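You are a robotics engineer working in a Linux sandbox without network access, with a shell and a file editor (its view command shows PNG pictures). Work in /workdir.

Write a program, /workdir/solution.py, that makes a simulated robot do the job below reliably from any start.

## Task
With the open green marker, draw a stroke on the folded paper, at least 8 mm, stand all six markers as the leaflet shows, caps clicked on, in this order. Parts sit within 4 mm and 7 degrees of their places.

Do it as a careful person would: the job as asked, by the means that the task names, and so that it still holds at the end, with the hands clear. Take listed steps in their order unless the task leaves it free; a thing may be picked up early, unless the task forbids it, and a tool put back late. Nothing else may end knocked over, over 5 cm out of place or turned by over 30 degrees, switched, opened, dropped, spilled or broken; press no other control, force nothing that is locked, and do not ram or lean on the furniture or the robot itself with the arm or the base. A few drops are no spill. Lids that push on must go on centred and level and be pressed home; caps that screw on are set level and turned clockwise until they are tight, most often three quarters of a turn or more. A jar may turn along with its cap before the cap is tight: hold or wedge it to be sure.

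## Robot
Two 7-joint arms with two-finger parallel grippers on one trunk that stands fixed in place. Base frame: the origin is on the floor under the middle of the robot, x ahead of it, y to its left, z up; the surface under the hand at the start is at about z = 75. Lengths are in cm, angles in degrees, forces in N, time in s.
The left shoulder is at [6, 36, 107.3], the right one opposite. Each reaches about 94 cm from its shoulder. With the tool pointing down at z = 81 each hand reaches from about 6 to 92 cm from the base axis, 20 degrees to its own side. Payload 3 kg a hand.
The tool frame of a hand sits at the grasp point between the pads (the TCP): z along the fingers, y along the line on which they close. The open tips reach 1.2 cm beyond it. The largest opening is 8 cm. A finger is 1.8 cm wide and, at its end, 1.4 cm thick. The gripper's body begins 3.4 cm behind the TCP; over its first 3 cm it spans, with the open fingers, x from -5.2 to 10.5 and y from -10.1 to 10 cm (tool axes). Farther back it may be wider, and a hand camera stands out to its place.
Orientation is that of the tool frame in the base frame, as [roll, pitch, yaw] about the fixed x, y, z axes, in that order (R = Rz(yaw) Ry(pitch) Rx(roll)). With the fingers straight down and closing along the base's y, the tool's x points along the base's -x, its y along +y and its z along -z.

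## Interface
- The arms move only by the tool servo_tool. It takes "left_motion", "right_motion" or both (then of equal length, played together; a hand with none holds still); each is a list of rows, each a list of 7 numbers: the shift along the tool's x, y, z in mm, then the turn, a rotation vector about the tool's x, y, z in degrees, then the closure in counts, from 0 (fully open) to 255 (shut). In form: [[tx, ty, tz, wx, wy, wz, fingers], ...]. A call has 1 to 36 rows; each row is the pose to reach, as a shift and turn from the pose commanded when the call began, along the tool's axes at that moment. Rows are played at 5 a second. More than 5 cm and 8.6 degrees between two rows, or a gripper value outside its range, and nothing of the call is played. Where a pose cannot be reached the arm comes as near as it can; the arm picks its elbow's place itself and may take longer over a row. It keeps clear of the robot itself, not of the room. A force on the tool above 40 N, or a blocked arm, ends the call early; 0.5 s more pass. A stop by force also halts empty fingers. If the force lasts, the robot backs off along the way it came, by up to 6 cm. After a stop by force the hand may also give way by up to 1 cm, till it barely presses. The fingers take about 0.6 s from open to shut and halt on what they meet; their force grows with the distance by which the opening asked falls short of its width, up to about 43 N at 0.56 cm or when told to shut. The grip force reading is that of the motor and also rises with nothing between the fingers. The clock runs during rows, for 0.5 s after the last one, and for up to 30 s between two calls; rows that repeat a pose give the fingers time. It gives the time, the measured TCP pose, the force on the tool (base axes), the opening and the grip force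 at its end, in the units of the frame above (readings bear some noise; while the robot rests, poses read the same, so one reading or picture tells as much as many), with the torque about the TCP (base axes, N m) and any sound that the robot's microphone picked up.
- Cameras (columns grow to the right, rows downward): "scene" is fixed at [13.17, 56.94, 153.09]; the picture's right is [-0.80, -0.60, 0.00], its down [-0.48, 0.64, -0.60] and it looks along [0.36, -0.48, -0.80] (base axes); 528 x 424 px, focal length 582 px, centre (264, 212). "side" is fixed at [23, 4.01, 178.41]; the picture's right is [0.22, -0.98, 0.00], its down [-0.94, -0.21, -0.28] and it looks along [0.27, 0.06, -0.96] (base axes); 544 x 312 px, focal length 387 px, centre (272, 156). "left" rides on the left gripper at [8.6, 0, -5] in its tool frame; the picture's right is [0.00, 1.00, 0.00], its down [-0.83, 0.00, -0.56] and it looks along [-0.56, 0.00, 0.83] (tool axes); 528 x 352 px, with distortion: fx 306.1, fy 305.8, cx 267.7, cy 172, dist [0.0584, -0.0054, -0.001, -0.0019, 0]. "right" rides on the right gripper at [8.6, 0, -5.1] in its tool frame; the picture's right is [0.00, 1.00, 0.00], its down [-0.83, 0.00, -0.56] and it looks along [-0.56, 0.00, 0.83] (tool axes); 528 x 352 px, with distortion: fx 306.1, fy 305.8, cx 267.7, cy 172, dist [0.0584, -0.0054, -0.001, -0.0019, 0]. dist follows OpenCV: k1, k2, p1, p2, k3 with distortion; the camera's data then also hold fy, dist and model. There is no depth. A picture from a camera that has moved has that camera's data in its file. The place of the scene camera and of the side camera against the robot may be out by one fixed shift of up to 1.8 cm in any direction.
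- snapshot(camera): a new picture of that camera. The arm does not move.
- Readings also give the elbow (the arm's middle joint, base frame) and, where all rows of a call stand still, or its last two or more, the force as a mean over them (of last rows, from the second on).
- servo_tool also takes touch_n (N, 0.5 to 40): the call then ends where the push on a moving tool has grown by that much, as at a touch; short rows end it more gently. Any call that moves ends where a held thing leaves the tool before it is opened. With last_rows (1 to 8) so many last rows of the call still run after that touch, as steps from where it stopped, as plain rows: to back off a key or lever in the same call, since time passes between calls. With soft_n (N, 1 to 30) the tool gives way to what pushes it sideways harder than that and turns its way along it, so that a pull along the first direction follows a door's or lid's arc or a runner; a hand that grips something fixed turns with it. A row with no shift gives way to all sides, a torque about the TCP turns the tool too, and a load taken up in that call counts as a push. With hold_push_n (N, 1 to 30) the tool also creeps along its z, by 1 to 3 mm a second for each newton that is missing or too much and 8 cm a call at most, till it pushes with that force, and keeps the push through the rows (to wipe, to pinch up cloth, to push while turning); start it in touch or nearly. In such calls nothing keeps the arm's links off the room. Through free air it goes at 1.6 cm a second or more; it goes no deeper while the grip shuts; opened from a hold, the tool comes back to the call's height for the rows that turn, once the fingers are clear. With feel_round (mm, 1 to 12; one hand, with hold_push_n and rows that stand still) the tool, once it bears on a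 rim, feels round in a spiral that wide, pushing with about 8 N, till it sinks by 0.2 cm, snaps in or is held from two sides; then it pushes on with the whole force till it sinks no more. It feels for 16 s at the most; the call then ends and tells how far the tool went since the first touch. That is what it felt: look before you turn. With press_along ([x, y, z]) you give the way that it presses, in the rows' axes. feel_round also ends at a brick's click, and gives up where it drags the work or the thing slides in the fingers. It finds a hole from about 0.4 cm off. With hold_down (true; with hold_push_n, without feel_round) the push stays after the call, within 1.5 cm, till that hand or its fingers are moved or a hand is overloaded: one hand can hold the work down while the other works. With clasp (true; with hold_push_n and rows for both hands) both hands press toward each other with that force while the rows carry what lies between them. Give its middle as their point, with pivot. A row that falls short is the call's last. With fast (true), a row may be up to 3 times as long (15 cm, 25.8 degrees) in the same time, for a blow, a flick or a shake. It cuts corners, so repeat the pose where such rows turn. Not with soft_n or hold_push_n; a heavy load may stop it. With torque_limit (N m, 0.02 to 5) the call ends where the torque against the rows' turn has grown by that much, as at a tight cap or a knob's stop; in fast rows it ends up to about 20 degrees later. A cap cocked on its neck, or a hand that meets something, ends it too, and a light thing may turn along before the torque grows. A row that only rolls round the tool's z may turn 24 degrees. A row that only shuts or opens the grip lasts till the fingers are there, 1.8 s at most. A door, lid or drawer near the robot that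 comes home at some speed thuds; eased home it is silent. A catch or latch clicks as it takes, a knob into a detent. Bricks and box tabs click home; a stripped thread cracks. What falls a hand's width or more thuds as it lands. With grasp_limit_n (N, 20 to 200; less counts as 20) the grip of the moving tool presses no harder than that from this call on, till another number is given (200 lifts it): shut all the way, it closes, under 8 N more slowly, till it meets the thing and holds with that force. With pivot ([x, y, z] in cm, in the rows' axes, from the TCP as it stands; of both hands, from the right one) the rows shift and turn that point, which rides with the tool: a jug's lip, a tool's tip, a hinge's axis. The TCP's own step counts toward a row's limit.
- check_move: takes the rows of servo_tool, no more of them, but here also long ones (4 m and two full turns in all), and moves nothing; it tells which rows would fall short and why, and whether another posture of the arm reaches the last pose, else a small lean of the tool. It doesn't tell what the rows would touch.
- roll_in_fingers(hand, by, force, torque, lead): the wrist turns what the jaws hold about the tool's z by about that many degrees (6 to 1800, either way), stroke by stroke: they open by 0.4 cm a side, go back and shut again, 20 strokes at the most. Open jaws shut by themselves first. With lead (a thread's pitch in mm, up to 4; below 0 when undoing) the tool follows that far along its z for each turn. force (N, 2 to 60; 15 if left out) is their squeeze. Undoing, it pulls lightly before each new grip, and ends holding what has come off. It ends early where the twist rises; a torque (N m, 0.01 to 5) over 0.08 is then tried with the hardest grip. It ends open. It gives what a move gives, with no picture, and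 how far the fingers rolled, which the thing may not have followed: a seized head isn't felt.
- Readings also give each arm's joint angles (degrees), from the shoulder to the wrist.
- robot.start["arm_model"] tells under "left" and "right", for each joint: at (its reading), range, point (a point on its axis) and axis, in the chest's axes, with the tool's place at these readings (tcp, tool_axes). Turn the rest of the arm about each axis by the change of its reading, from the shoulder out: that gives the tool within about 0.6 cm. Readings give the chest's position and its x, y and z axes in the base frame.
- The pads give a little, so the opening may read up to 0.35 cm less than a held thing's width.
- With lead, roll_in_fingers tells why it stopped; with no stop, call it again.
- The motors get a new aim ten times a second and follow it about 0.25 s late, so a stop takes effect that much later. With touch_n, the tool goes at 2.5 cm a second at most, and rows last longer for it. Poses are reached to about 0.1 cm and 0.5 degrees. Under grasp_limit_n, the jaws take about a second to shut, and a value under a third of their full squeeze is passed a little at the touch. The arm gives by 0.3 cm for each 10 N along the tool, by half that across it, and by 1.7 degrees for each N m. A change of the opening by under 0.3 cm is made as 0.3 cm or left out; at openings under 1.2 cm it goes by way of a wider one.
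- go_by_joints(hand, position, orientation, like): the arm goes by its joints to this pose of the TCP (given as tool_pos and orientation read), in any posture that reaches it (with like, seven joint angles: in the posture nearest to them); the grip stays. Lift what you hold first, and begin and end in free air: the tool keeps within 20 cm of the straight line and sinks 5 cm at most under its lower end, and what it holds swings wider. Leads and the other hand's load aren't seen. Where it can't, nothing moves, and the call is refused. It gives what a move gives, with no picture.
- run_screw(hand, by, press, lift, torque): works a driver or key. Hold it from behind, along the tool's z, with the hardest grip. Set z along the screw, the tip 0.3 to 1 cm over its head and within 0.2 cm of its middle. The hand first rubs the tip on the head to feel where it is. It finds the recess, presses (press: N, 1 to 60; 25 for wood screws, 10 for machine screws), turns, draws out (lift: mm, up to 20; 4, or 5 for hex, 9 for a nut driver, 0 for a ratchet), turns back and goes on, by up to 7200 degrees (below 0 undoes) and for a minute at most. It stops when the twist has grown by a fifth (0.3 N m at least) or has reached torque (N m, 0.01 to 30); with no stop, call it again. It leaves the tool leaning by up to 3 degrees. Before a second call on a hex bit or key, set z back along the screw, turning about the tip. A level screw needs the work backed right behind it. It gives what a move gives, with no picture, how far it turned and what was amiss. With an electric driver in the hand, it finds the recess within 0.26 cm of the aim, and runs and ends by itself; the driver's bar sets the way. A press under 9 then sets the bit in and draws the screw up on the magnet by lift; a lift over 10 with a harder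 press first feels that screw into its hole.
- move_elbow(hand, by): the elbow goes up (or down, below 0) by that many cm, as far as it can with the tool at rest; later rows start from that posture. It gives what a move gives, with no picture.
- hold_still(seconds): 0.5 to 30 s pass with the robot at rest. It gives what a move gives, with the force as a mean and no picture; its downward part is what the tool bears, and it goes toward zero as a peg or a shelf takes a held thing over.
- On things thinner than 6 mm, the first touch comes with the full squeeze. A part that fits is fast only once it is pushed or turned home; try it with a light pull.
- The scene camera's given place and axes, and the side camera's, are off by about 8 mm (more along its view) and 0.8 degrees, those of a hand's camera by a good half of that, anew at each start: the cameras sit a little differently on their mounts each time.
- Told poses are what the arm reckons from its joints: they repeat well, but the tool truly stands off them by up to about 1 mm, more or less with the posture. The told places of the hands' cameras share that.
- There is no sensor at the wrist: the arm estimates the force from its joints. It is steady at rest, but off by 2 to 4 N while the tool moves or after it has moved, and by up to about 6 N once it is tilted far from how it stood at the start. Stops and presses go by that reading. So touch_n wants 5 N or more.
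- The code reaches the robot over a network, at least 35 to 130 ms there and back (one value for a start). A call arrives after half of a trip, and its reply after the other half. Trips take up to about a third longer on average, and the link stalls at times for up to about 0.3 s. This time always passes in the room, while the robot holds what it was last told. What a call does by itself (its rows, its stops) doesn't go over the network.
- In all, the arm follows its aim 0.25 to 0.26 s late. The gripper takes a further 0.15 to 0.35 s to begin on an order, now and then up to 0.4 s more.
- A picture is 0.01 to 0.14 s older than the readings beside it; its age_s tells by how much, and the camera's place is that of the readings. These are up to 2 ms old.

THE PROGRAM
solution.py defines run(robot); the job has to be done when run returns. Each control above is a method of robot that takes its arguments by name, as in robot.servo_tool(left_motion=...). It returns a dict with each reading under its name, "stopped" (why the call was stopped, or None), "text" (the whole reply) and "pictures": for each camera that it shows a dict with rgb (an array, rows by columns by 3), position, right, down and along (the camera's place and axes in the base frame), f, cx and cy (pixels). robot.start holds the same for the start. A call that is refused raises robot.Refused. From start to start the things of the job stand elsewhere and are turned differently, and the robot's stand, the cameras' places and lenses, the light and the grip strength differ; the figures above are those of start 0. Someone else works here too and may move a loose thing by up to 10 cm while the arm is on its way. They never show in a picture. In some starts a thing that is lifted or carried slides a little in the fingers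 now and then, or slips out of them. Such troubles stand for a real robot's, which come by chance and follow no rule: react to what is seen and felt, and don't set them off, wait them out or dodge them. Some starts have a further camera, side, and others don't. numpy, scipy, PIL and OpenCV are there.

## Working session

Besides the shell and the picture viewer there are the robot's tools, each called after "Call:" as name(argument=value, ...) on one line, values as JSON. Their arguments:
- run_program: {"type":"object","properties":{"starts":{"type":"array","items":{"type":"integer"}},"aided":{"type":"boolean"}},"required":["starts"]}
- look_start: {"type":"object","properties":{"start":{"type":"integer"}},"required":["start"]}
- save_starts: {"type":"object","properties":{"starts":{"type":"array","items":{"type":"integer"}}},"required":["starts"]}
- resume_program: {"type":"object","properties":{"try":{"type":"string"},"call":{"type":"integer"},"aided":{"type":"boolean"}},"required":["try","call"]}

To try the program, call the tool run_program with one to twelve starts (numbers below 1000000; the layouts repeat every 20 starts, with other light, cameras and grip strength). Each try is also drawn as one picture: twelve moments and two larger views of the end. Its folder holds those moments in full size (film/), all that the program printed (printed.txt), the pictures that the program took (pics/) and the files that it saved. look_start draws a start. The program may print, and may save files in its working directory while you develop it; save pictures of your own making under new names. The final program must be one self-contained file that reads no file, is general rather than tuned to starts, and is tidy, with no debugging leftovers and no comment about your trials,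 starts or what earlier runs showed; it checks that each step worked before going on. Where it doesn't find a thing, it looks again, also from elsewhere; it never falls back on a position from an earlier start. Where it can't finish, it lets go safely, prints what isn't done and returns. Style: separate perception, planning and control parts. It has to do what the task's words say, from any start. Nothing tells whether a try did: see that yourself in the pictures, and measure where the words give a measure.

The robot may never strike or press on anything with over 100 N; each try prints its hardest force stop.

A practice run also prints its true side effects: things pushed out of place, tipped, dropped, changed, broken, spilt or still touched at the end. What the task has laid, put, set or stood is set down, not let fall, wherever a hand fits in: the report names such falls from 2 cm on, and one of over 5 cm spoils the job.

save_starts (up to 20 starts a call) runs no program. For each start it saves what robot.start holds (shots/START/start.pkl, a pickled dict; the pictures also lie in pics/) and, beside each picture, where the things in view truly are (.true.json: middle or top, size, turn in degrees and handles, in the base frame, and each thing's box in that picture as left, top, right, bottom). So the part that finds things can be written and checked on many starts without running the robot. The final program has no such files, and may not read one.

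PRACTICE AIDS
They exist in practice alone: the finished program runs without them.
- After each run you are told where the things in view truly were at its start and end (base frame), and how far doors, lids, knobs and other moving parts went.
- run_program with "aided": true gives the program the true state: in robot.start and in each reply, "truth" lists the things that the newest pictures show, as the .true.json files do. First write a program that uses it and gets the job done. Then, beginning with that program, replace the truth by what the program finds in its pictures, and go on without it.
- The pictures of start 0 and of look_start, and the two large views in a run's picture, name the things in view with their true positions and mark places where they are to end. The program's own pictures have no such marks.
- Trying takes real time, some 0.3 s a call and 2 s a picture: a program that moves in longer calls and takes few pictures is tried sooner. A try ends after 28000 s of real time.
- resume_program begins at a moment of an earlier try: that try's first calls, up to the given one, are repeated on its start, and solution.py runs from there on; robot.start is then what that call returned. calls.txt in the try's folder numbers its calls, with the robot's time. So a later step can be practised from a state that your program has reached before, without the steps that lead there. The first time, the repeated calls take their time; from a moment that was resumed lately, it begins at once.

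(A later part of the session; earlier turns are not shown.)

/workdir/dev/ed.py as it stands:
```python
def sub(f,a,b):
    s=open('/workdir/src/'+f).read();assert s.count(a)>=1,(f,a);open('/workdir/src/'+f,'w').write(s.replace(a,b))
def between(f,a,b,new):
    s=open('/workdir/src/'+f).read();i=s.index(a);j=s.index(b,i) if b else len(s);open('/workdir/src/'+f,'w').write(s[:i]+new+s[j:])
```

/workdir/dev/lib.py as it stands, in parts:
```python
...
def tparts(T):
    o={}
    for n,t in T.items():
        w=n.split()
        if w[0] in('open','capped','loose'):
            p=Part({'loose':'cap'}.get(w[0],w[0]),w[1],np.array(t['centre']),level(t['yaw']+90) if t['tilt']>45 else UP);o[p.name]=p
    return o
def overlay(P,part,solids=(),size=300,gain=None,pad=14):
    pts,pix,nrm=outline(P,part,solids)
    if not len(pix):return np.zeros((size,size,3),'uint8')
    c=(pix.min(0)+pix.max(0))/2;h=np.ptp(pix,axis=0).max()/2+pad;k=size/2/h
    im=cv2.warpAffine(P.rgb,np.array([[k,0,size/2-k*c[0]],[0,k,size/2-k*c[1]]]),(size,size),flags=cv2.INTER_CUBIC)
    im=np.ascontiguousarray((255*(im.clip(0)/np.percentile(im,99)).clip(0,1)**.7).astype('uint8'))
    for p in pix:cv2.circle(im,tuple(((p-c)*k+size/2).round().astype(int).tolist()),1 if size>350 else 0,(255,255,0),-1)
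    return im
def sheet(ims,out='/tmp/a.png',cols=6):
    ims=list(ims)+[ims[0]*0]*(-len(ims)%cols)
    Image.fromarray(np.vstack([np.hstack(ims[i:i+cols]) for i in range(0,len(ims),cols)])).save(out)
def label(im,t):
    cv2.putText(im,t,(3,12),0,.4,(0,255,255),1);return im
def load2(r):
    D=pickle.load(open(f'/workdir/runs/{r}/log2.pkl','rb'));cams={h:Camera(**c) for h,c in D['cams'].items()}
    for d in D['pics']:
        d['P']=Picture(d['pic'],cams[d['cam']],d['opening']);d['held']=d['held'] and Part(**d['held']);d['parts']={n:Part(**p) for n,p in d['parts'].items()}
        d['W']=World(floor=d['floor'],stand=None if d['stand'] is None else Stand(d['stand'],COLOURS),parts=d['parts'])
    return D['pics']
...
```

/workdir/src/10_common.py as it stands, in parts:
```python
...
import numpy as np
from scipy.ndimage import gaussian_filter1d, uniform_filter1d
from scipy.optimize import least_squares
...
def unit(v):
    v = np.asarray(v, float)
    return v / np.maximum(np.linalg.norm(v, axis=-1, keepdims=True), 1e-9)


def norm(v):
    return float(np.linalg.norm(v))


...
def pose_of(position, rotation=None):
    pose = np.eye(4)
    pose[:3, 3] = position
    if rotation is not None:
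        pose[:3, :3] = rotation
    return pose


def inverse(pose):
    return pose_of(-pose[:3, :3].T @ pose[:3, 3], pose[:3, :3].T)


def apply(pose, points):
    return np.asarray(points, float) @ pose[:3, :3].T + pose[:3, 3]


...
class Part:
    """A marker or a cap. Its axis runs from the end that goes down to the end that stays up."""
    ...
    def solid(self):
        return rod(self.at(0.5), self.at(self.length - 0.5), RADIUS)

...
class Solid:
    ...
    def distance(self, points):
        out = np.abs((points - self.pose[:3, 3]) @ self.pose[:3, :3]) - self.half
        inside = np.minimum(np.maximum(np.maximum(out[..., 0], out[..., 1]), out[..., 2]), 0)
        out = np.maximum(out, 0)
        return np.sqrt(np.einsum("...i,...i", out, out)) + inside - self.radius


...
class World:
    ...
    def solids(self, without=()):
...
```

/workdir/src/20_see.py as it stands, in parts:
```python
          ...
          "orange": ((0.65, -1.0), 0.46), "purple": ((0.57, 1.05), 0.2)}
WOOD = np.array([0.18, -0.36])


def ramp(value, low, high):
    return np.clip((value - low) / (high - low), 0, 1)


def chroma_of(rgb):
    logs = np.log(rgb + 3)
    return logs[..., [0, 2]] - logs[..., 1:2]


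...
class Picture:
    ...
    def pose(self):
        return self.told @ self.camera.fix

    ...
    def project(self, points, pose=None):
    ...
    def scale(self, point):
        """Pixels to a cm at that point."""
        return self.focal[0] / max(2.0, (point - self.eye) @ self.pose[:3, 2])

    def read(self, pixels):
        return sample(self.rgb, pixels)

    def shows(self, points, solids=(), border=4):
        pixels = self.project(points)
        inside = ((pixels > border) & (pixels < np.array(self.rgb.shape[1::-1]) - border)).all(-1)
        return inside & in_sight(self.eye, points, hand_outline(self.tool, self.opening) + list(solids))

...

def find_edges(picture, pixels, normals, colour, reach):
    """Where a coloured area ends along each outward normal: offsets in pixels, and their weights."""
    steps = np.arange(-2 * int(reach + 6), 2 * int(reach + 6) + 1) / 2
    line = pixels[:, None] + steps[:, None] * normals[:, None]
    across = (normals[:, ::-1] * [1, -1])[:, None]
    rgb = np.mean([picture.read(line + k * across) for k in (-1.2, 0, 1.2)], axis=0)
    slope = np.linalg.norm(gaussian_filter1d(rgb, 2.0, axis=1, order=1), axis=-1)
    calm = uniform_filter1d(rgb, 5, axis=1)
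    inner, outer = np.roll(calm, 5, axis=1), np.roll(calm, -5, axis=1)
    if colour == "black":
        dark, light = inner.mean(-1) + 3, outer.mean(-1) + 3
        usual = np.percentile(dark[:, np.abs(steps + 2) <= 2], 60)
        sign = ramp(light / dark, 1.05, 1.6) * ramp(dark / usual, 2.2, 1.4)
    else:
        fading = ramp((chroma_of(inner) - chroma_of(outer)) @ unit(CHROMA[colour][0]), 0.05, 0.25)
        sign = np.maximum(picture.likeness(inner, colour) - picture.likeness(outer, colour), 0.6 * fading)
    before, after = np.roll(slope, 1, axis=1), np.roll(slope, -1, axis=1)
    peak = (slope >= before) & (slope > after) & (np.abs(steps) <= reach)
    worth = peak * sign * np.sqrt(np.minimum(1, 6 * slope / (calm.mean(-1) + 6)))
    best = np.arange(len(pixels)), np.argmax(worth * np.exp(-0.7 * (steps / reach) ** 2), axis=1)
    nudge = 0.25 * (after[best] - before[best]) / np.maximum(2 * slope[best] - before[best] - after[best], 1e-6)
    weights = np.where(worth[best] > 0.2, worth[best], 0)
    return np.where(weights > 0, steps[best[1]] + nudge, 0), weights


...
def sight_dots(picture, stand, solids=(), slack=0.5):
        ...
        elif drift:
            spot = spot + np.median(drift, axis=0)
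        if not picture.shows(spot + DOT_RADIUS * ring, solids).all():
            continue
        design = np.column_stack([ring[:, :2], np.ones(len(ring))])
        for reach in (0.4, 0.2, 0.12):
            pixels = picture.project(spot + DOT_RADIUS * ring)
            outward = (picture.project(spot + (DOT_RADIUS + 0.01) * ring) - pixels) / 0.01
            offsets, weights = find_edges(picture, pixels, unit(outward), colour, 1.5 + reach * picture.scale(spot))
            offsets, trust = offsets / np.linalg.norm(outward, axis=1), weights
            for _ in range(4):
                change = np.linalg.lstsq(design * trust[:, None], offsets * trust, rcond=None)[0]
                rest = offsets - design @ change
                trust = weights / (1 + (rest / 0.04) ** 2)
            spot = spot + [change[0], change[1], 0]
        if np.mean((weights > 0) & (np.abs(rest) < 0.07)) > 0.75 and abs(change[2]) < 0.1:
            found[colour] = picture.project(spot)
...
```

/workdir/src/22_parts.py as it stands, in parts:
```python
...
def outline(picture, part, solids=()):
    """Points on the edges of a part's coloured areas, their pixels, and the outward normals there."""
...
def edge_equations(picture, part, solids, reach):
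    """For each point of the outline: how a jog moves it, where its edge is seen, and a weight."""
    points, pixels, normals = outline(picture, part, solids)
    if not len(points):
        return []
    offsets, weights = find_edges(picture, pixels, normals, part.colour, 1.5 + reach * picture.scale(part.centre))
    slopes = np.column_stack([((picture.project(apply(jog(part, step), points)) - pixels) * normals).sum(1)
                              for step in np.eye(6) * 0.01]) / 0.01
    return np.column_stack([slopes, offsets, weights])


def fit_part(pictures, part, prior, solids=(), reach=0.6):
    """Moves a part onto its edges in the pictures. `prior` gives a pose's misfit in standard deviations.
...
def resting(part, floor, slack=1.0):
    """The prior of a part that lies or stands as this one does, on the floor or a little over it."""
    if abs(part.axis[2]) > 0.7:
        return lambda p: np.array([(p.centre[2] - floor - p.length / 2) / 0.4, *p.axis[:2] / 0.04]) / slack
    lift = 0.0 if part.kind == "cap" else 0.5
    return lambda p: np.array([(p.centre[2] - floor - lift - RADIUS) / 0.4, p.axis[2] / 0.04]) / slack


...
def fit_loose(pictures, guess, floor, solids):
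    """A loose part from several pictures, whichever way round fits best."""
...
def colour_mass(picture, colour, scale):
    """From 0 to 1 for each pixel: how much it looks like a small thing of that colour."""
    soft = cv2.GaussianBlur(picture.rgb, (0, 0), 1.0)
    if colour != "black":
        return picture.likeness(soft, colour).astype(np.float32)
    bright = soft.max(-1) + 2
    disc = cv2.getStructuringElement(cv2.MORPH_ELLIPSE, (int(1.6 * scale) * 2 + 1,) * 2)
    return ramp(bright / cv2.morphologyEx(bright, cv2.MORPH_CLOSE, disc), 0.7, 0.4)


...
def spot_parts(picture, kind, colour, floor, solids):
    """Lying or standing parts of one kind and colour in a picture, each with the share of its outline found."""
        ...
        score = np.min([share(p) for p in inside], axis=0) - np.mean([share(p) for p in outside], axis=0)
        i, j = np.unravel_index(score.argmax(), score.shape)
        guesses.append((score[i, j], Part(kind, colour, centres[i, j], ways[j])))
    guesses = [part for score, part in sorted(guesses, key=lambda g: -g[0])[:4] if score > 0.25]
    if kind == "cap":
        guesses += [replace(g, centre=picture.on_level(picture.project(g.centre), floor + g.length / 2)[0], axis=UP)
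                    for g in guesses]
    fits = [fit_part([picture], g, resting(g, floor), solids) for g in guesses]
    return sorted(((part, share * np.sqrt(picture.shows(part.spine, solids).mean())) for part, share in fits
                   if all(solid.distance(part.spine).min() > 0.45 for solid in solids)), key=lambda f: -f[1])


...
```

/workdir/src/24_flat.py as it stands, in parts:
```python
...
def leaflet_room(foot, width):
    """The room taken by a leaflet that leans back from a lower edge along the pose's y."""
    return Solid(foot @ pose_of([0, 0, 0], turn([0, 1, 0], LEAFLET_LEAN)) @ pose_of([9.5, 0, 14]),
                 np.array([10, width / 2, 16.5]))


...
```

```bash
cd /workdir; cat > dev/rep.py <<'E'
import sys,re,glob
import numpy as np
for r in sorted(sum([glob.glob(f'/workdir/runs/{a}*') for a in sys.argv[1:]],[])):
    T=open(r+'/debug.txt').read().split('\n');print('==',r.split('/')[-1],T[-2][-20:])
    g=lambda pat:[m for l in T for m in re.findall(pat,l)]
    print(' stroke',g(r'stroke_length (\S+)'),'loose',' '.join(g(r'fit_loose 0?(\S+)')),'| pre',' '.join(g(r' pre .*\] 0?(\S+)')))
    print(' standing',' '.join(g(r'fit_standing 0?(\S+)')),'| slid',' '.join(a[:3]+b[0]+c for a,b,c in g(r'own <(\w+) (\w+).*> 0?(\S+) True')))
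    print(' hollow',' '.join('%.1f'%float(x) for x in g(r'hollowness (\S+)') if float(x)))
    F=[];last=None
    for i,l in enumerate(T):
        if 'heard' in l:F.append(l.split('heard:')[1].strip()+':'+(re.findall(r'F \[.*? *(\S+) *\]',T[i+1]) or ['-'])[0])
    print(' heard',' '.join(F),'| in',' '.join(b+('' if a=='0 0 0' else '*') for a,b in g(r' in \((.*?)\) (\S+)')),'| touches',len(g('changed by as much as was asked')),'| find_stand',len(g('> find_stand')),'lay',len(g('> lay_down')))
    for l in T:
        if re.search('SETBACK|REFUSED|Traceback|Error|press_home',l) or ('  ..' in l and 'as much as was asked' not in l and 'snap' not in l):print('  ',l[:210])
E
python3 dev/rep.py 009
```

```text
== 009_start10 145 end real 1297.88
 stroke ['1.92'] loose .92 .97 .94 .97 .78 .98 .80 .99 .73 .95 .97 .82 .77 | pre .89 .77 .93 .89 .60 .92 .69 .92 .79 .97 .89 .90 .77
 standing .95 .97 1.00 1.00 .97 1.00 1.00 .95 .97 .86 .97 .88 .98 1.00 .83 .86 .82 .80 | slid blam.15 redc.33 blac.17 blac.14 blac.23
 hollow -1.5 -5.5 1.5 4.1 1.5 1.5 -0.9 -4.3 1.5 -1.5 -3.3 -1.2 -3.3 1.5 -1.5 -3.9 5.8 1.5 1.5 1.5 1.5
 heard snap:21.4 snap:22.3 snap:16.2 snap:21.6 snap:18.8 | in 0.06 0.00 0.04 0.00 0.15 0.03 0.05 0.14 0.09 0.08 0.13 | touches 0 | find_stand 3 lay 2
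    718 1091.4 p145 > press_home <black marker [53.59 12.24 84.46] [-0.004, -0.0, 1.0]>
== 009_start2 166 end real 1419.63
 stroke ['1.16'] loose .96 .99 .98 .96 .86 .96 .89 .88 .99 .99 .84 .70 .40 .71 .61 .85 .77 .82 .49 .33 .28 .31 .48 .59 .81 | pre .85 .88 .89 .94 .68 .84 .82 .97 1.00 1.00 .93 .87
 standing .99 .95 .99 1.00 .93 1.00 .98 .82 .98 .86 .98 1.00 .98 .83 .91 .87 | slid blum.13 redc.15 blac.15 blac.14
 hollow -1.5 -0.7 1.5 4.5 1.5 1.5 0.2 2.9 1.5 1.5 -1.5 -5.3 1.5 1.5 1.5 1.5 1.5 -1.5 2.4 -1.5 5.2 0.8 1.4
 heard snap:20.7 snap:17.8 snap:26.5 snap:25.4 snap:11.6 | in 0.03 -0.02 2.73 2.97* 0.05* 0.00 0.01 -0.02 0.02 0.11 0.00 0.04 0.07 | touches 5 | find_stand 3 lay 1
    635  961.4 p128 SETBACK put_cap there is no room to grip the black cap
    658  993.9 p133 SETBACK put_cap there is no room to grip the black cap
== 009_start3 171 end real 1396.90
 stroke ['0.46', '1.36'] loose .98 .96 .99 .97 .91 1.00 .83 .74 .97 .88 .91 .79 .84 .59 .31 .59 .64 .38 .27 .79 .81 .84 .84 .85 | pre .90 .86 .89 .92 .72 .83 .80 .99 1.00 .40 .85
 standing .97 .98 .98 .99 .98 1.00 1.00 .83 .96 .82 1.00 .98 .99 .83 | slid grem.15 grem.27
 hollow -1.4 -2.0 1.5 -1.5 -4.1 1.5 6.6 1.5 1.5 -1.5 -1.5 -1.5 -1.5 -1.5 1.5 -1.5 1.2 -1.4 -5.8 1.5 -1.5 -1.5 -1.5 -1.5
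 heard snap:18.5 snap:16.9 snap:17.7 snap:23.1 | in 0.00 0.07 0.03 -0.05 -0.03 0.04 0.03 -0.02 0.06 0.07 | touches 2 | find_stand 3 lay 0
    527  804.2 p111 SETBACK put_cap there is no room to grip the red cap
    544  832.0 p115 SETBACK put_cap there is no room to grip the red cap
    561  859.7 p119 SETBACK put_cap there is no room to grip the red cap
    578  887.3 p123 SETBACK put_cap there is no room to grip the red cap
    637  980.4 p135 SETBACK take the fingers met something beside the black cap
    757 1167.6 p159 SETBACK put_cap there is no room to grip the red cap
    774 1195.7 p163 SETBACK put_cap there is no room to grip the red cap
    791 1223.9 p167 SETBACK put_cap there is no room to grip the red cap
    808 1251.3 p171 SETBACK put_cap there is no room to grip the red cap
== 009_start8 163 end real 1340.31
 stroke ['2.08'] loose .85 .87 .95 .97 .86 .93 .89 1.00 .96 .98 .61 .57 .60 .50 .53 .10 .00 .45 .61 .87 | pre .88 .82 .91 .92 .67 .94 .77 1.00 .80 .84 .55 .56 .95 .83
 standing .99 1.00 1.00 1.00 .97 1.00 1.00 1.00 .96 .95 .98 .95 1.00 .83 .98 .82 | slid 
 hollow -1.3 -3.3 1.5 5.5 1.5 1.5 -1.5 -6.5 1.5 1.5 1.5 -1.3 1.5 -1.5 1.5 -1.5 1.5 1.5 1.5 6.9 1.5 4.5 1.4 1.5
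 heard snap:3.9 snap:19.1 snap:12.1 snap:19.5 snap:19.5 | in -0.01 0.09 -0.01 0.01 0.04 0.09 0.16 0.08 0.21 0.12 0.15 | touches 2 | find_stand 3 lay 1
    583  892.1 p123 SETBACK take the fingers met something beside the black cap
    608  931.2 p129 SETBACK take the fingers met something beside the black cap
```

View /workdir/runs/009_start2/film.png

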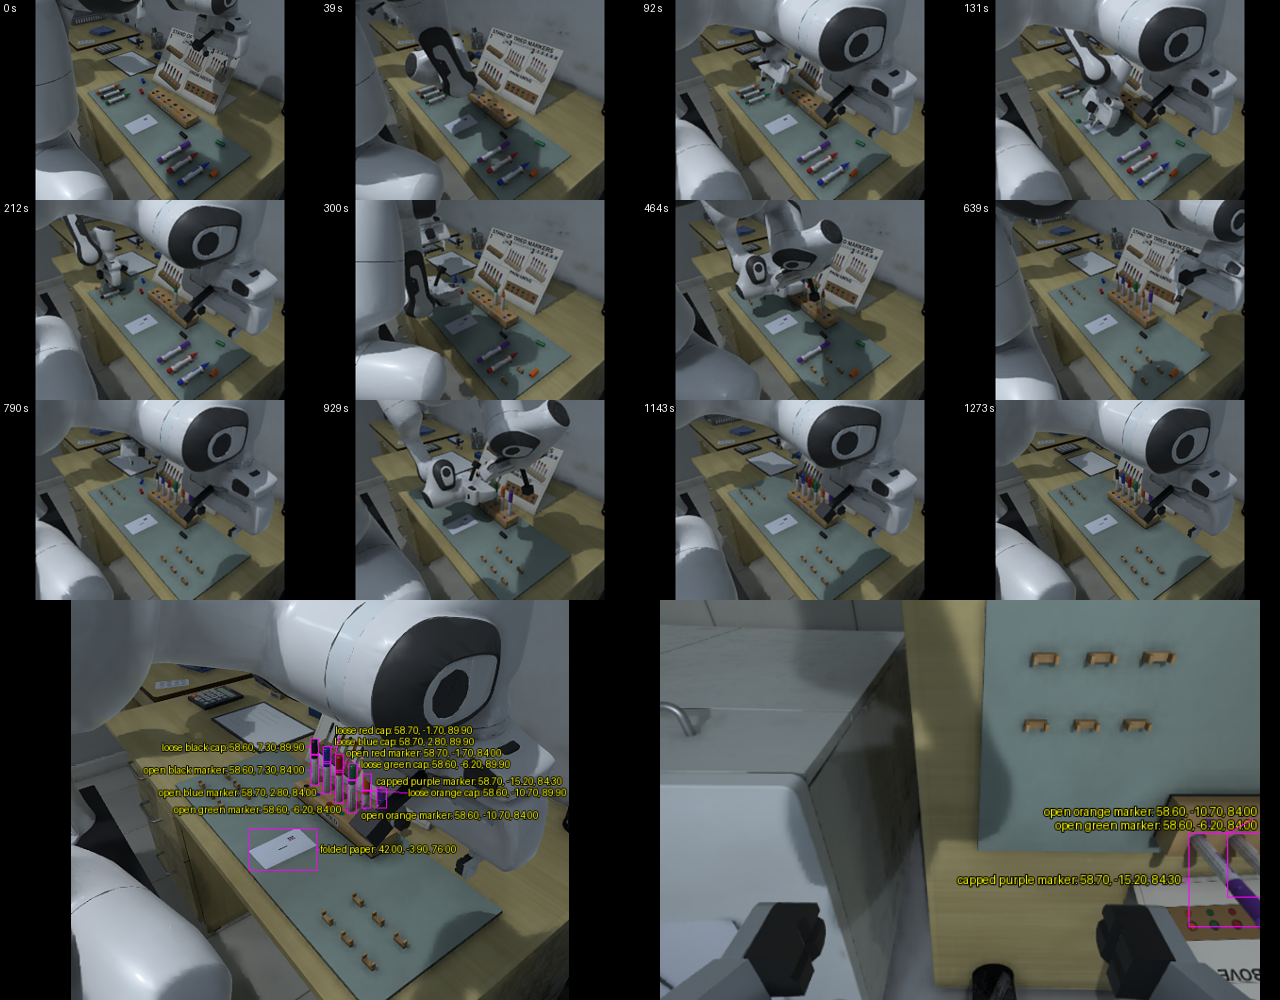

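```bash
cd /workdir && for r in 2 3 8 10; do echo "== $r"; grep "inspect.*black cap\|take <black cap" runs/009_start$r/debug.txt | cut -c1-215; done; grep -B22 -A12 " in (0 0 0) 2.73" runs/009_start2/debug.txt | grep -v "fit_held\|  \.\." | cut -c1-200
```

```text
== 2
 635  961.4 p128 inspect <black cap [63.76 -1.04 77.61] [0.008, -0.047, 0.999]> -> <black cap [64.13 -0.9  77.65] [0.003, 0.015, 1.0]> err [12.83 19.2   0.95] tilt 0.9/90 yaw 77/90.0
 647  977.0 p131 inspect <black cap [64.8  -0.71 77.67] [0.007, 0.028, 1.0]> -> None None
 658  993.9 p133 inspect <black cap [64.39  3.77 77.65] [0.013, -0.032, 0.999]> -> <black cap [64.38  3.9  77.64] [0.002, 0.009, 1.0]> err [13.08 24.    0.94] tilt 0.5/90 yaw 81/90.0
 671 1010.3 p136 inspect <black cap [63.33  3.97 76.69] [-0.997, 0.076, 0.001]> -> None None
 682 1027.5 p138 inspect <black cap [66.06 -5.05 76.78] [0.994, 0.111, -0.002]> -> None None
 696 1049.6 p141 inspect <black cap [ 51.59 -19.97  76.82] [0.208, 0.978, 0.0]> -> None None
 713 1078.3 p145 inspect <black cap [ 51.99 -20.02  76.83] [0.021, 1.0, -0.002]> -> None None
 728 1103.0 p148 inspect <black cap [ 62.4  -15.65  76.81] [-0.043, 0.999, -0.003]> -> None None
 736 1115.0 p150 inspect <black cap [62.71  7.14 76.94] [-0.012, 1.0, -0.004]> -> None None
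 740 1123.0 p151 inspect <black cap [62.75 -8.62 76.87] [0.047, 0.999, -0.005]> -> None None
 743 1125.4 p152 inspect <black cap [62.71 -4.07 76.89] [0.002, 1.0, -0.006]> -> None None
 758 1147.8 p155 inspect <black cap [63.29  3.22 76.74] [0.998, -0.058, 0.001]> -> None None
 770 1166.4 p157 inspect <black cap [64.03  8.44 76.67] [-0.997, 0.083, 0.0]> -> None None
 785 1191.1 p160 inspect <black cap [ 51.39 -19.96  76.88] [0.107, 0.994, -0.0]> -> <black cap [ 51.27 -20.09  76.79] [0.002, 1.0, 0.007]> err [-0.03  0.01  0.09] tilt 89.6/90 yaw 90/90.0
 785 1191.1 p160 > take <black cap [ 51.27 -20.09  76.79] [0.002, 1.0, 0.007]> right G(<black cap [-0.1   0.    0.49] [1.0, 0.0, -0.0]> open 3.3 cost 1.1)
== 3
 601  921.0 p128 inspect <black cap [67.21 24.84 76.59] [-1.0, -0.018, -0.002]> -> None None
 610  937.1 p130 inspect <black cap [ 67.61 -13.09  76.89] [0.104, 0.995, -0.003]> -> None None
 629  964.9 p134 inspect <black cap [67.62 24.31 76.55] [-0.998, -0.068, 0.0]> -> <black cap [69.35 24.78 75.66] [-0.999, -0.037, -0.004]> err [10.55 59.08 -1.04] tilt 90.2/90 yaw -178/104.0
 629  964.9 p134 > take <black cap [69.35 24.78 75.66] [-0.999, -0.037, -0.004]> left G(<black cap [-0.03  0.    0.82] [0.996, 0.0, -0.087]> open 3.3 cost 0.4)
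 659 1012.3 p140 inspect <black cap [67.52 24.86 76.58] [-1.0, -0.018, -0.001]> -> None None
 662 1015.4 p141 inspect <black cap [65.02 24.88 76.6 ] [-1.0, 0.03, 0.001]> -> None None
 675 1035.4 p144 inspect <black cap [67.07 -0.07 77.71] [0.002, 0.01, 1.0]> -> None None
 699 1076.4 p149 inspect <black cap [ 58.65 -34.19  76.7 ] [-0.208, 0.978, 0.005]> -> <black cap [ 58.68 -34.27  76.7 ] [0.221, -0.975, -0.003]> err [-0.12  0.03  0.  ] tilt 90.2/90 yaw -77/104.0
 699 1076.4 p149 > take <black cap [ 58.68 -34.27  76.7 ] [0.221, -0.975, -0.003]> right G(<black cap [-0.04  0.    0.67] [0.996, -0.0, -0.087]> open 3.3 cost 0.1)
== 8
 577  883.4 p122 inspect <black cap [62.72 40.   76.51] [-1.0, -0.024, 0.0]> -> <black cap [64.   39.81 75.59] [0.999, 0.037, 0.008]> err [10.5  56.91 -1.11] tilt 89.5/90 yaw 2/144.0
 577  883.4 p122 > take <black cap [64.   39.81 75.59] [0.999, 0.037, 0.008]> left G(<black cap [-0.04 -0.    0.82] [0.996, -0.0, -0.087]> open 3.3 cost 0.1)
 603  923.6 p128 inspect <black cap [62.67 40.   76.57] [-1.0, -0.021, -0.0]> -> <black cap [62.83 39.8  75.45] [-1.0, -0.023, -0.007]> err [ 9.33 56.9  -1.25] tilt 90.4/90 yaw -179/144.0
 603  923.6 p128 > take <black cap [62.83 39.8  75.45] [-1.0, -0.023, -0.007]> left G(<black cap [-0.01  0.    0.97] [0.996, -0.0, -0.087]> open 3.3 cost 0.0)
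 629  963.0 p134 inspect <black cap [62.04 39.94 76.49] [1.0, 0.017, 0.0]> -> None None
 644  989.0 p138 inspect <black cap [62.75 12.15 76.88] [-0.006, 1.0, -0.002]> -> None None
 653 1004.1 p140 inspect <black cap [63.38  9.15 76.62] [0.996, 0.095, -0.001]> -> None None
 657 1011.0 p141 inspect <black cap [62.68  0.81 77.68] [-0.068, -0.007, 0.998]> -> None None
 663 1019.9 p143 inspect <black cap [65.09  1.03 76.67] [1.0, 0.01, -0.0]> -> None None
 679 1044.7 p146 inspect <black cap [62.71 14.9  77.71] [-0.0, -0.029, 1.0]> -> None None
 699 1082.9 p151 inspect <black cap [ 53.91 -16.57  76.63] [-0.807, 0.591, -0.011]> -> <black cap [ 53.48 -17.12  76.72] [-0.805, 0.593, 0.005]> err [-0.02 -0.02  0.02] tilt 89.7/90 yaw 144/144.0
 699 1082.9 p151 > take <black cap [ 53.48 -17.12  76.72] [-0.805, 0.593, 0.005]> right G(<black cap [0.   0.   0.51] [0.0, 1.0, -0.005]> open 5.1 cost 1.1)
 732 1133.5 p157 inspect <black cap [ 52.08 -18.9   76.68] [1.0, -0.006, 0.001]> -> <black cap [ 52.09 -18.88  76.68] [1.0, -0.006, -0.004]> err [-0.01  0.02 -0.02] tilt 90.2/90 yaw -0/0.0
 732 1133.5 p157 > take <black cap [ 52.09 -18.88  76.68] [1.0, -0.006, -0.004]> right G(<black cap [-0.04  0.    0.64] [0.996, 0.0, -0.087]> open 3.3 cost 0.4)
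== 10
 620  943.8 p127 inspect <black cap [ 48.62 -15.81  76.73] [-0.935, 0.354, -0.001]> -> <black cap [ 48.63 -15.79  76.69] [0.924, -0.382, -0.008]> err [ 0.03  0.01 -0.01] tilt 90.4/90 yaw -22/159.0
 620  943.8 p127 > take <black cap [ 48.63 -15.79  76.69] [0.924, -0.382, -0.008]> right G(<black cap [ 0.   -0.    0.61] [-0.0, -1.0, 0.008]> open 5.1 cost 1.1)
 654  997.7 p133 inspect <black cap [ 47.01 -19.06  76.69] [1.0, 0.011, 0.007]> -> <black cap [ 47.   -19.05  76.75] [1.0, -0.007, 0.001]> err [ 0.1  -0.05  0.05] tilt 90.0/90 yaw -0/181.0
 654  997.7 p133 > take <black cap [ 47.   -19.05  76.75] [1.0, -0.007, 0.001]> right G(<black cap [-0.05  0.    0.63] [0.996, 0.0, -0.087]> open 3.3 cost 0.3)
 186  269.2 p44     fit_loose 0.98
 186  269.2 p44 inspect <blue marker [ 42.27 -36.01  77.21] [1.0, 0.002, 0.005]> -> <blue marker [ 42.37 -35.96  77.44] [1.0, 0.0, -0.0]> err [-0.03  0.04 -0.06] tilt 90.0/90 yaw 0/0.0
 186  269.2 p44 > take <blue marker [ 42.37 -35.96  77.44] [1.0, 0.0, -0.0]> right G(<blue marker [-0.6   0.    0.05] [0.996, -0.0, -0.087]> open 3.3 cost 0.3)
 190  278.3 p45 pre blue marker [-0.13 -0.06  0.05] 0.89
 194  284.7 p45 gripped <blue marker [-0.61 -0.    0.07] [0.996, 0.0, -0.087]> 1.48
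 197  287.7 p46   own <blue marker [-0.64  0.03  0.08] [0.993, -0.003, -0.116]> 0.13 True
 197  287.7 p46 hold blue marker [-0.64  0.03  0.08] lean 6.6 side -0.2 w 1.48 err [-0.07 -0.03 -0.01] tilt 88.3/90 yaw 1/0.0
 197  287.7 p46 > bring right
 202  296.6 p47   own <blue marker [-0.6   0.03  0.06] [0.993, -0.002, -0.12]> 0.01 False
 202  296.6 p47 hold blue marker [-0.64  0.03  0.08] lean 6.6 side -0.2 w 1.48 err [ 0.03 -0.04 -0.01] tilt 0.1/2 yaw -167/0.0
 205  301.4 p48   side <blue marker [-0.77  0.06  0.06] [0.997, -0.002, -0.083]>
 205  301.4 p48 hold blue marker [-0.66  0.03 -0.06] lean 4.8 side -0.1 w 1.48 err [-0.11 -0.04  0.08] tilt 1.8/2 yaw -3/0.0
 205  301.4 p48     stand_change [-0.01 -0.02 -0.01 -0.05]
 210  309.5 p49   own <blue marker [-0.66  0.03 -0.06] [0.997, -0.001, -0.082]> 0.00 False
 210  309.5 p49 hold blue marker [-0.66  0.03 -0.06] lean 4.8 side -0.1 w 1.48 err [-0.07  0.01 -0.03] tilt 0.1/0 yaw -172/1.0
 212  313.7 p49 in (0 0 0) 2.73 [0.01 0.04 2.77] [0.8 3.1 0.5]
 215  316.1 p50   own <blue marker [-0.65  0.03 -0.06] [0.997, -0.003, -0.081]> 0.02 False
 215  316.1 p50 hold blue marker [-0.66  0.03 -0.06] lean 4.8 side -0.1 w 1.48 err [-0.13 -0.05  0.06] tilt 0.1/0 yaw -163/1.0
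 219  322.5 p50 in (0.20 0 0) 2.97 [0.3  0.03 2.93] [-0.2  2.9  1.8]
 222  324.9 p51   own <blue marker [-0.65  0.02 -0.06] [0.997, -0.002, -0.081]> 0.02 False
 222  324.9 p51 hold blue marker [-0.66  0.03 -0.06] lean 4.8 side -0.1 w 1.48 err [-0.12 -0.01 -0.  ] tilt 0.2/0 yaw -77/1.0
 227  334.9 p51 in (-0.20 0 0) 0.05 [-0.09 -0.03  0.06] [0.4 1.4 0.7]
 233  342.3 p52     fit_standing 0.99
 233  342.3 p52 standing True <blue marker [58.49  2.8  83.98] [-0.012, 0.001, 1.0]> (58.60 2.80 84.00)
```

```bash
cd /workdir && grep -B42 -A12 "press_home" runs/009_start10/debug.txt | grep -v "fit_held\|fit_standing" | cut -c1-170; grep -h " pen \|stroke_l" runs/009*/debug.txt; grep -h -B5 -A2 -m1 heard runs/009_start8/debug.txt | cut -c1-120
```

```text
 683 1037.9 p139   own <black cap [0.75 0.08 0.94] [0.795, -0.001, -0.606]> 0.06 False
 683 1037.9 p139 hold black cap [1.21 0.08 0.56] lean 38.3 side 0.0 w 1.53 err [ 0.69 -0.08  1.08] tilt 0.2/33 yaw -145/253.0
 686 1042.5 p140   side <black cap [-0.14  0.09  0.71] [0.989, -0.0, -0.148]>
 686 1042.5 p140 hold black cap [-0.02  0.03  0.71] lean 8.5 side -0.0 w 1.53 err [ 0.05 -0.02  0.02] tilt 29.6/33 yaw -0/253.0
 686 1042.5 p140     stand_change [-0.    0.01  0.01  0.14]
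 686 1042.5 p140 standing True <black marker [53.65 12.23 84.02] [-0.0, -0.002, 1.0]> (53.60 12.20 84.00)
 686 1042.5 p140     hollowness 1.50
 690 1048.0 p141   own <black cap [1.16 0.07 0.6 ] [0.775, 0.0, -0.632]> 0.23 True
 690 1048.0 p141 hold black cap [1.16 0.07 0.6 ] lean 39.2 side 0.0 w 1.53 err [ 0.17 -0.11  1.25] tilt 30.6/3 yaw 180/256.0
 690 1048.0 p141 > bring right
 695 1055.6 p142   own <black cap [0.74 0.07 0.95] [0.793, 0.001, -0.609]> 0.08 False
 695 1055.6 p142 hold black cap [1.16 0.07 0.6 ] lean 39.2 side 0.0 w 1.53 err [ 0.75 -0.06  1.01] tilt 0.3/34 yaw -95/253.0
 698 1060.1 p143   side <black cap [-0.1   0.08  0.81] [0.972, -0.0, -0.236]>
 698 1060.1 p143 hold black cap [ 0.11 -0.    0.71] lean 13.7 side 0.0 w 1.53 err [0.17 0.02 0.13] tilt 25.5/34 yaw -1/253.0
 698 1060.1 p143     stand_change [0.01 0.01 0.01 0.11]
 698 1060.1 p143 standing True <black marker [53.66 12.23 84.03] [0.002, -0.002, 1.0]> (53.60 12.20 84.00)
 698 1060.1 p143     hollowness 1.50
 702 1065.8 p144   own <black cap [0.43 0.04 0.64] [0.929, 0.003, -0.37]> 0.09 False
 702 1065.8 p144 hold black cap [ 0.11 -0.    0.71] lean 13.7 side 0.0 w 1.53 err [0.12 0.03 0.24] tilt 0.3/9 yaw -27/256.0
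 703 1070.6 p144 in (0 0 0) 0.13 [0.1  0.02 0.34] [1.1 0.3 6.2]
 704 1072.0 p144    F [1.8 1.7 8.8] [53.04 12.23 90.3 ]
 705 1073.3 p144    F [ 2.4  0.2 12. ] [53.11 12.32 90.25]
 706 1074.7 p144    F [ 1.9 -0.5 14.9] [53.08 12.29 90.23]
 707 1076.0 p144    F [ 2.2 -1.6 17. ] [53.12 12.37 90.16]
 708 1077.4 p144    F [ 0.7 -1.4 20.8] [53.17 12.42 90.17]
 709 1078.7 p144    F [ 0.3 -1.7 24.9] [53.19 12.41 90.16]
 710 1080.1 p144    F [ 1.  -1.6 28. ] [53.26 12.45 90.13]
 711 1081.5 p144    F [ 2.7 -1.9 33. ] [53.31 12.45 90.11]
 712 1083.2 p144    F [0.7 1.1 5.5] [53.15 12.24 90.2 ]
 712 1083.2 p144 pressed False [0.2  0.01 0.21] [0.7 1.1 5.5]
 718 1091.4 p145 standing True <black marker [53.59 12.24 84.46] [-0.004, -0.0, 1.0]> (53.50 12.20 84.00)
 718 1091.4 p145 > press_home <black marker [53.59 12.24 84.46] [-0.004, -0.0, 1.0]>
 726 1108.6 p145    F [2.9 0.1 8.9] [53.64 12.18 92.96]
 727 1110.0 p145    F [ 2.9  0.1 12.7] [53.64 12.17 92.94]
 728 1111.3 p145    F [ 3.1  0.1 16.2] [53.72 12.11 92.91]
 729 1112.7 p145   .. servo_tool heard: snap
 729 1112.7 p145    F [ 3.   0.6 18.8] [53.68 12.12 92.81]
 730 1114.0 p145    F [2.9 0.7 5.2] [53.53 12.2  92.86]
 732 1117.3 p145 > put_cap purple
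 733 1119.5 p145 end real 1297.88
  93  123.6 p26 pen [38.2   1.06 75.98] [ 1.2 -0.3  3.6]
  94  126.8 p26 pen [35.97  1.13 75.9 ] [3.1 0.9 0.9]
  98  132.2 p27     stroke_length 1.92
  98  130.5 p26 pen [43.07 -3.96 75.98] [-1.8  1.2  3.5]
  99  133.7 p26 pen [40.92 -3.91 75.87] [ 0.5 -1.4 -0.5]
 103  139.2 p27     stroke_length 1.16
  94  123.3 p25 pen [ 48.07 -13.74  75.96] [-2.8  0.3  1.7]
  95  126.4 p25 pen [ 45.91 -13.74  75.9 ] [-1.1  1.  -1.6]
  99  132.0 p26     stroke_length 0.46
 103  140.4 p26 pen [ 47.99 -13.85  75.99] [-4.7  0.   3.8]
 104  143.6 p26 pen [ 45.85 -13.82  75.74] [ 0.   0.7 -2.2]
 108  148.9 p27     stroke_length 1.36
  94  122.7 p26 pen [43.11  1.12 75.96] [-0.7  0.8  4.5]
  95  125.8 p26 pen [40.83  1.12 75.87] [ 2.5 -0.7  1.2]
  99  131.3 p27     stroke_length 2.08
 383  585.6 p86    F [-2.2 -1.5 13.3] [58.33 -1.21 89.88]
 384  587.0 p86    F [-1.8 -1.5 17.8] [58.32 -1.15 89.9 ]
 385  588.4 p86    F [-2.2 -1.4 21.9] [58.37 -1.12 89.9 ]
 386  589.7 p86    F [-3.1 -1.4 28.2] [58.36 -1.11 89.89]
 387  591.1 p86    F [-2.2 -1.6 31.9] [58.43 -1.06 89.85]
 388  592.9 p86   .. servo_tool heard: snap
 388  592.9 p86    F [-0.8 -0.7  3.9] [58.14 -1.3  89.83]
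 388  592.9 p86 pressed True [-0.06  0.07  0.15] [-0.8 -0.7  3.9]
```

```bash
cd /workdir && cat > dev/t8.py <<'E'
exec(open('/workdir/dev/lib.py').read())
def feats(P,q,so):
    pts,pix,nrm=outline(P,q,so)
    if len(pix)<8:return None
    k=P.scale(q.centre);c=P.project(q.centre)
    inner=P.read(c+(pix-c)*np.array([.2,.4,.6,.75,.85])[:,None,None]).reshape(-1,3)
    outer=P.read(pix+nrm*(k*np.array([.4,.55])[:,None,None]+1)).mean((0,2))
    b=np.median(inner.mean(-1))+2
    return [b/(np.percentile(outer,8)+2),b/(np.percentile(outer,50)+2),*(chroma_of(inner.mean(0))-P.camera.cast)]
rows=[];ims=[]
for r in sys.argv[1:]:
    L=load2(r)
    for k,d in enumerate(L):
        if not d['name'].endswith('overview/view') or k<20:continue
        T=tparts(d['truth']);t=T.get('black cap')
        if t is None or t.centre[2]>79:continue
        W=d['W'];so=W.solids(['black cap']);P=d['P']
        found=spot_parts(P,'cap','black',W.floor,so);vis=P.shows(t.spine,so).mean()>.9
        good=[(q,s) for q,s in found if norm(q.centre-t.centre)<1.5][:1];bad=[(q,s) for q,s in found if norm(q.centre-t.centre)>2.5 and s>.38]
        if vis and not good:print('MISSED',r,k);ims.append(label(overlay(P,t,(),160,pad=25),'miss %s %d'%(r[4:],k)))
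        for q,s in good+bad:
            f=feats(P,q,so)
            if f:rows.append([norm(q.centre-t.centre)<1.5,s,*f,*apply(inverse(W.stand.pose),q.centre)[:2]])
            if f and (rows[-1][0] and (f[0]>.7 or s<.45) or not rows[-1][0] and f[0]<.75):ims.append(label(overlay(P,q,(),160,pad=25),'%d %s %d %.2f %.2f'%(rows[-1][0],r[9:],k,s,f[0])))
rows=np.array(rows)
for v in(1,0):print(v,(rows[:,0]==v).sum());print(np.percentile(rows[rows[:,0]==v,1:],[0,5,25,50,75,95,100],axis=0))
if ims:sheet(ims[:32],cols=8)
E
python3 dev/t8.py 009_start2 009_start3 009_start8 009_start10 008_start0 008_start1
```

```text
MISSED 009_start2 126
MISSED 009_start2 129
1 39
[[  0.21   0.25   0.22  -0.15  -0.04 -11.05 -21.73]
 [  0.57   0.26   0.24  -0.13  -0.02 -10.05 -21.63]
 [  0.74   0.28   0.25  -0.09   0.03  -6.65 -19.99]
 [  0.9    0.31   0.27  -0.08   0.04  -4.5  -17.95]
 [  0.97   0.39   0.28  -0.06   0.05  -4.25 -16.17]
 [  1.     0.8    0.33  -0.02   0.06   1.36 -15.83]
 [  1.     0.99   0.39  -0.01   0.07   1.39 -13.7 ]]
0 278
[[  0.38   0.21   0.19  -0.91  -0.41 -30.37 -46.98]
 [  0.39   0.29   0.26  -0.27  -0.35 -19.73 -35.44]
 [  0.43   0.62   0.36  -0.12  -0.16   1.08  -6.6 ]
 [  0.49   0.88   0.46  -0.07  -0.09   4.82  13.81]
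 [  0.56   1.02   0.53  -0.03  -0.04   8.02  27.42]
 [  0.74   1.23   0.67   0.06   0.03  21.25  39.  ]
 [  0.86   1.93   0.95   0.96   0.62  29.2   46.93]]
```

View /tmp/a.png

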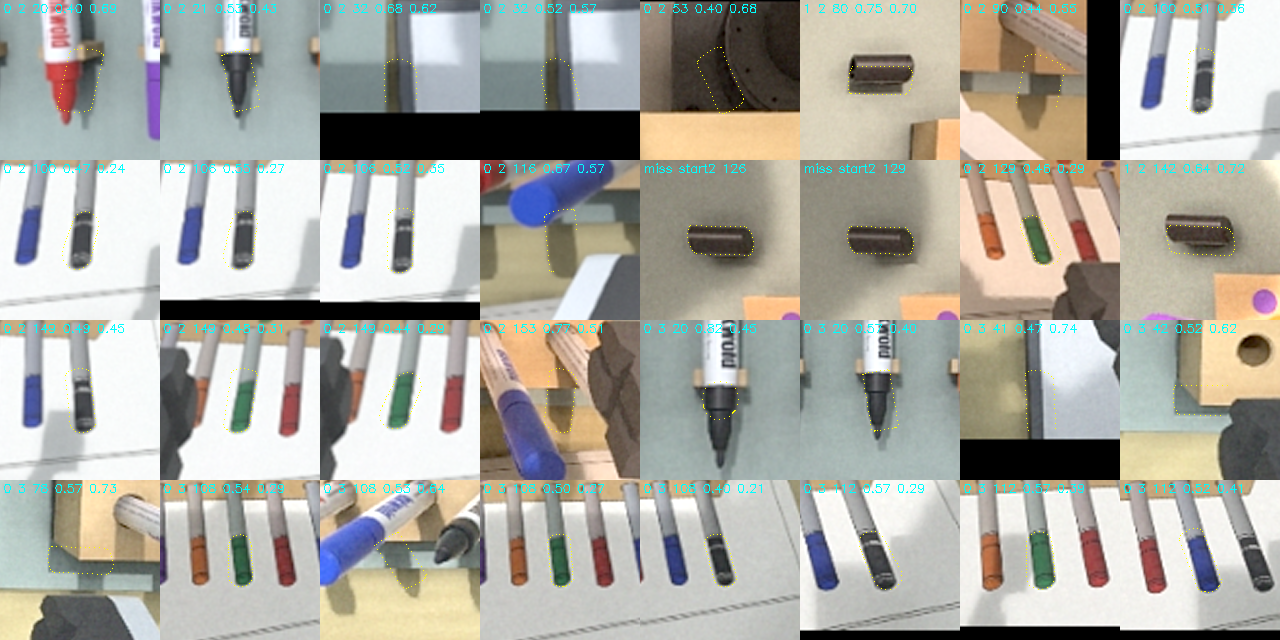

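```bash
cd /workdir && python3 - <<'E'
exec(open('dev/ed.py').read())
sub('20_see.py','''def find_edges(picture, pixels, normals, colour, reach):
    """Where a coloured area ends along each outward normal: offsets in pixels, and their weights."""
    steps = np.arange(-2 * int(reach + 6), 2 * int(reach + 6) + 1) / 2
''','''def find_edges(picture, pixels, normals, colour, reach, scale):
    """Where a coloured area ends along each outward normal: offsets in pixels, and their weights."""
    reach, glint = 1.5 + reach * scale, int(0.4 * scale)
    steps = np.arange(-2 * int(reach + 6 + glint), 2 * int(reach + 6 + glint) + 1) / 2
''')
sub('20_see.py','''    slope = np.linalg.norm(gaussian_filter1d(rgb, 2.0''','''    if colour == "black":
        rgb = grey_opening(rgb, size=(1, 2 * glint + 1, 1))
    slope = np.linalg.norm(gaussian_filter1d(rgb, 2.0''')
sub('20_see.py','colour, 1.5 + reach * picture.scale(spot))','colour, reach, picture.scale(spot))')
sub('22_parts.py','part.colour, 1.5 + reach * picture.scale(part.centre))','part.colour, reach, picture.scale(part.centre))')
sub('10_common.py','import gaussian_filter1d, uniform_filter1d','import gaussian_filter1d, grey_opening, uniform_filter1d')
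sub('20_see.py','''WOOD = np.array([0.18, -0.36])
''','''WOOD = np.array([0.18, -0.36])
BLACK = np.array([-0.07, 0.04])
''')
sub('22_parts.py','''    return ramp(bright / cv2.morphologyEx(bright, cv2.MORPH_CLOSE, disc), 0.7, 0.4)
''','''    grey = ramp(np.linalg.norm(chroma_of(soft) - picture.camera.cast - BLACK, axis=-1), 0.4, 0.2)
    return (grey * ramp(bright / cv2.morphologyEx(bright, cv2.MORPH_CLOSE, disc), 0.65, 0.33)).astype(np.float32)


def solidity(picture, part, solids):
    """Near 0 where a supposed black cap is rather a shadow or a piece of something larger; else 1."""
    if part.name != "black cap":
        return 1.0
    _, pixels, normals = outline(picture, part, solids)
    if len(pixels) < 8:
        return 0.0
    middle = picture.project(part.centre)
    inside = picture.read(middle + np.multiply.outer((0.2, 0.4, 0.6, 0.75, 0.85), pixels - middle))
    outside = picture.read(pixels + np.multiply.outer(1 + np.array([0.4, 0.55]) * picture.scale(part.centre), normals))
    least, usual = (np.median(inside.mean(-1)) + 2) / (np.percentile(outside.mean((0, 2)), [8, 50]) + 2)
    tint = norm(chroma_of(inside.mean((0, 1))) - picture.camera.cast - BLACK)
    return float(ramp(least, 1.0, 0.72) * ramp(usual, 0.58, 0.42) * ramp(tint, 0.24, 0.13))
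''')
sub('22_parts.py','''    return sorted(((part, share * np.sqrt(picture.shows(part.spine, solids).mean())) for part, share in fits
                   if all(solid.distance(part.spine).min() > 0.45 for solid in solids)), key=lambda f: -f[1])
''','''    fits = [(part, share * np.sqrt(picture.shows(part.spine, solids).mean()) * solidity(picture, part, solids))
            for part, share in fits if all(solid.distance(part.spine).min() > 0.45 for solid in solids)]
    return sorted(fits, key=lambda fit: -fit[1])
''')
s=open('dev/t8.py').read().replace("W=d['W'];","W=d['W'];W.leaflet=leaflet_room(W.stand.pose@pose_of([12,0,-5]),70);")
open('dev/t8.py','w').write(s)
E
python3 dev/t8.py 009_start2 009_start3 009_start8 009_start10 008_start0 008_start1
cat > dev/t9.py <<'E'
exec(open('/workdir/dev/t8.py').read().split('rows=[]')[0])
import re
ims=[]
for r in sys.argv[1:]:
    L=load2(r)
    for l in open(f'runs/{r}/debug.txt'):
        m=re.search(r' p(\d+) inspect <black cap \[(.*?)\] \[(.*?)\]',l)
        if not m:continue
        k=j=int(m[1]);g=Part('cap','black',np.array(m[2].split(),float),unit(np.array(m[3].split(','),float)))
        while 'orient' in L[j]['name']:j-=1
        if 'inspect' not in L[j]['name']:continue
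        W=L[j]['W'];so=W.solids(['black cap']);Ps=[L[i]['P'] for i in range(j,k+1)];t=tparts(L[k]['truth'])['black cap']
        q,s=fit_loose(Ps[:1],g,W.floor,so);s0=solidity(Ps[0],q,so);q2,s2=fit_part(Ps,q,resting(q,W.floor,.5),so,.3);q2,s2=fit_part(Ps,q2,resting(q,W.floor,.5),so,.2)
        real=norm(g.centre-t.centre)<2.5
        if real or s*s0>.2:print(r,j,'REAL' if real else 'fake','%.2f*%.2f -> %.2f*%.2f'%(s,s0,s2,solidity(Ps[0],q2,so)),np.array(feats(Ps[0],q2,so)),q2.centre-t.centre)
        if real:ims+=[label(overlay(P,q2,so,160),'%s %d'%(r[9:],j)) for P in Ps]
sheet(ims,'/tmp/b.png',cols=9)
E
python3 dev/t9.py 009_start2 009_start3 009_start8 009_start10 008_start0 008_start1
```

```text
MISSED 009_start2 126
MISSED 009_start2 129
MISSED 009_start8 78
1 37
[[  0.16   0.25   0.21  -0.13  -0.04 -10.1  -21.72]
 [  0.22   0.26   0.24  -0.11  -0.01  -9.97 -21.63]
 [  0.75   0.28   0.25  -0.09   0.03  -6.63 -20.07]
 [  0.91   0.3    0.26  -0.07   0.04  -4.5  -17.93]
 [  0.98   0.36   0.28  -0.06   0.05  -4.26 -16.13]
 [  1.     0.8    0.32  -0.02   0.06   1.36 -16.03]
 [  1.     0.94   0.43  -0.01   0.08   1.39 -14.01]]
0 22
[[  0.41   0.39   0.24  -0.13  -0.09 -21.85 -12.33]
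 [  0.41   0.4    0.25  -0.13  -0.03 -21.83  26.21]
 [  0.49   0.43   0.29  -0.1   -0.   -21.75  26.71]
 [  0.55   0.46   0.3   -0.09   0.01 -10.97  26.75]
 [  0.61   0.67   0.33  -0.08   0.02 -10.59  27.04]
 [  0.73   0.73   0.39  -0.07   0.03   4.49  38.54]
 [  0.73   0.83   0.45  -0.06   0.04   4.72  38.6 ]]
009_start2 139 REAL 0.58*0.31 -> 0.28*0.20 [ 0.94  0.25 -0.03 -0.  ] [ 0.44 -0.54  0.78]
009_start2 143 REAL 0.62*1.00 -> 0.43*1.00 [ 0.36  0.25 -0.03 -0.  ] [0.45 0.02 0.01]
009_start2 158 REAL 0.72*1.00 -> 0.75*1.00 [ 0.36  0.27 -0.02  0.02] [-0.03  0.01  0.1 ]
009_start3 147 REAL 0.68*1.00 -> 0.66*1.00 [ 0.47  0.35 -0.08  0.03] [-0.14  0.06  0.04]
009_start8 149 REAL 0.71*1.00 -> 0.75*1.00 [ 0.26  0.23 -0.07  0.06] [-0.02 -0.02  0.02]
009_start8 155 REAL 0.85*1.00 -> 0.65*1.00 [ 0.31  0.24 -0.08  0.06] [-0.    0.02 -0.01]
009_start10 125 REAL 0.85*1.00 -> 0.58*1.00 [ 0.35  0.23 -0.03  0.04] [-0.08  0.05 -0.  ]
009_start10 131 REAL 0.77*1.00 -> 0.57*1.00 [ 0.34  0.26 -0.06  0.06] [ 0.11 -0.02  0.05]
008_start0 77 REAL 0.83*1.00 -> 0.75*1.00 [ 0.26  0.24 -0.06  0.05] [-0.09  0.03  0.04]
008_start1 78 REAL 0.66*0.59 -> 0.45*0.67 [ 0.81  0.37 -0.08  0.07] [ 0.05 -0.07  0.05]
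008_start1 87 REAL 0.50*0.00 -> 0.24*0.00 [ 1.1   0.3  -0.07  0.02] [ 0.79 -0.33  0.9 ]
```

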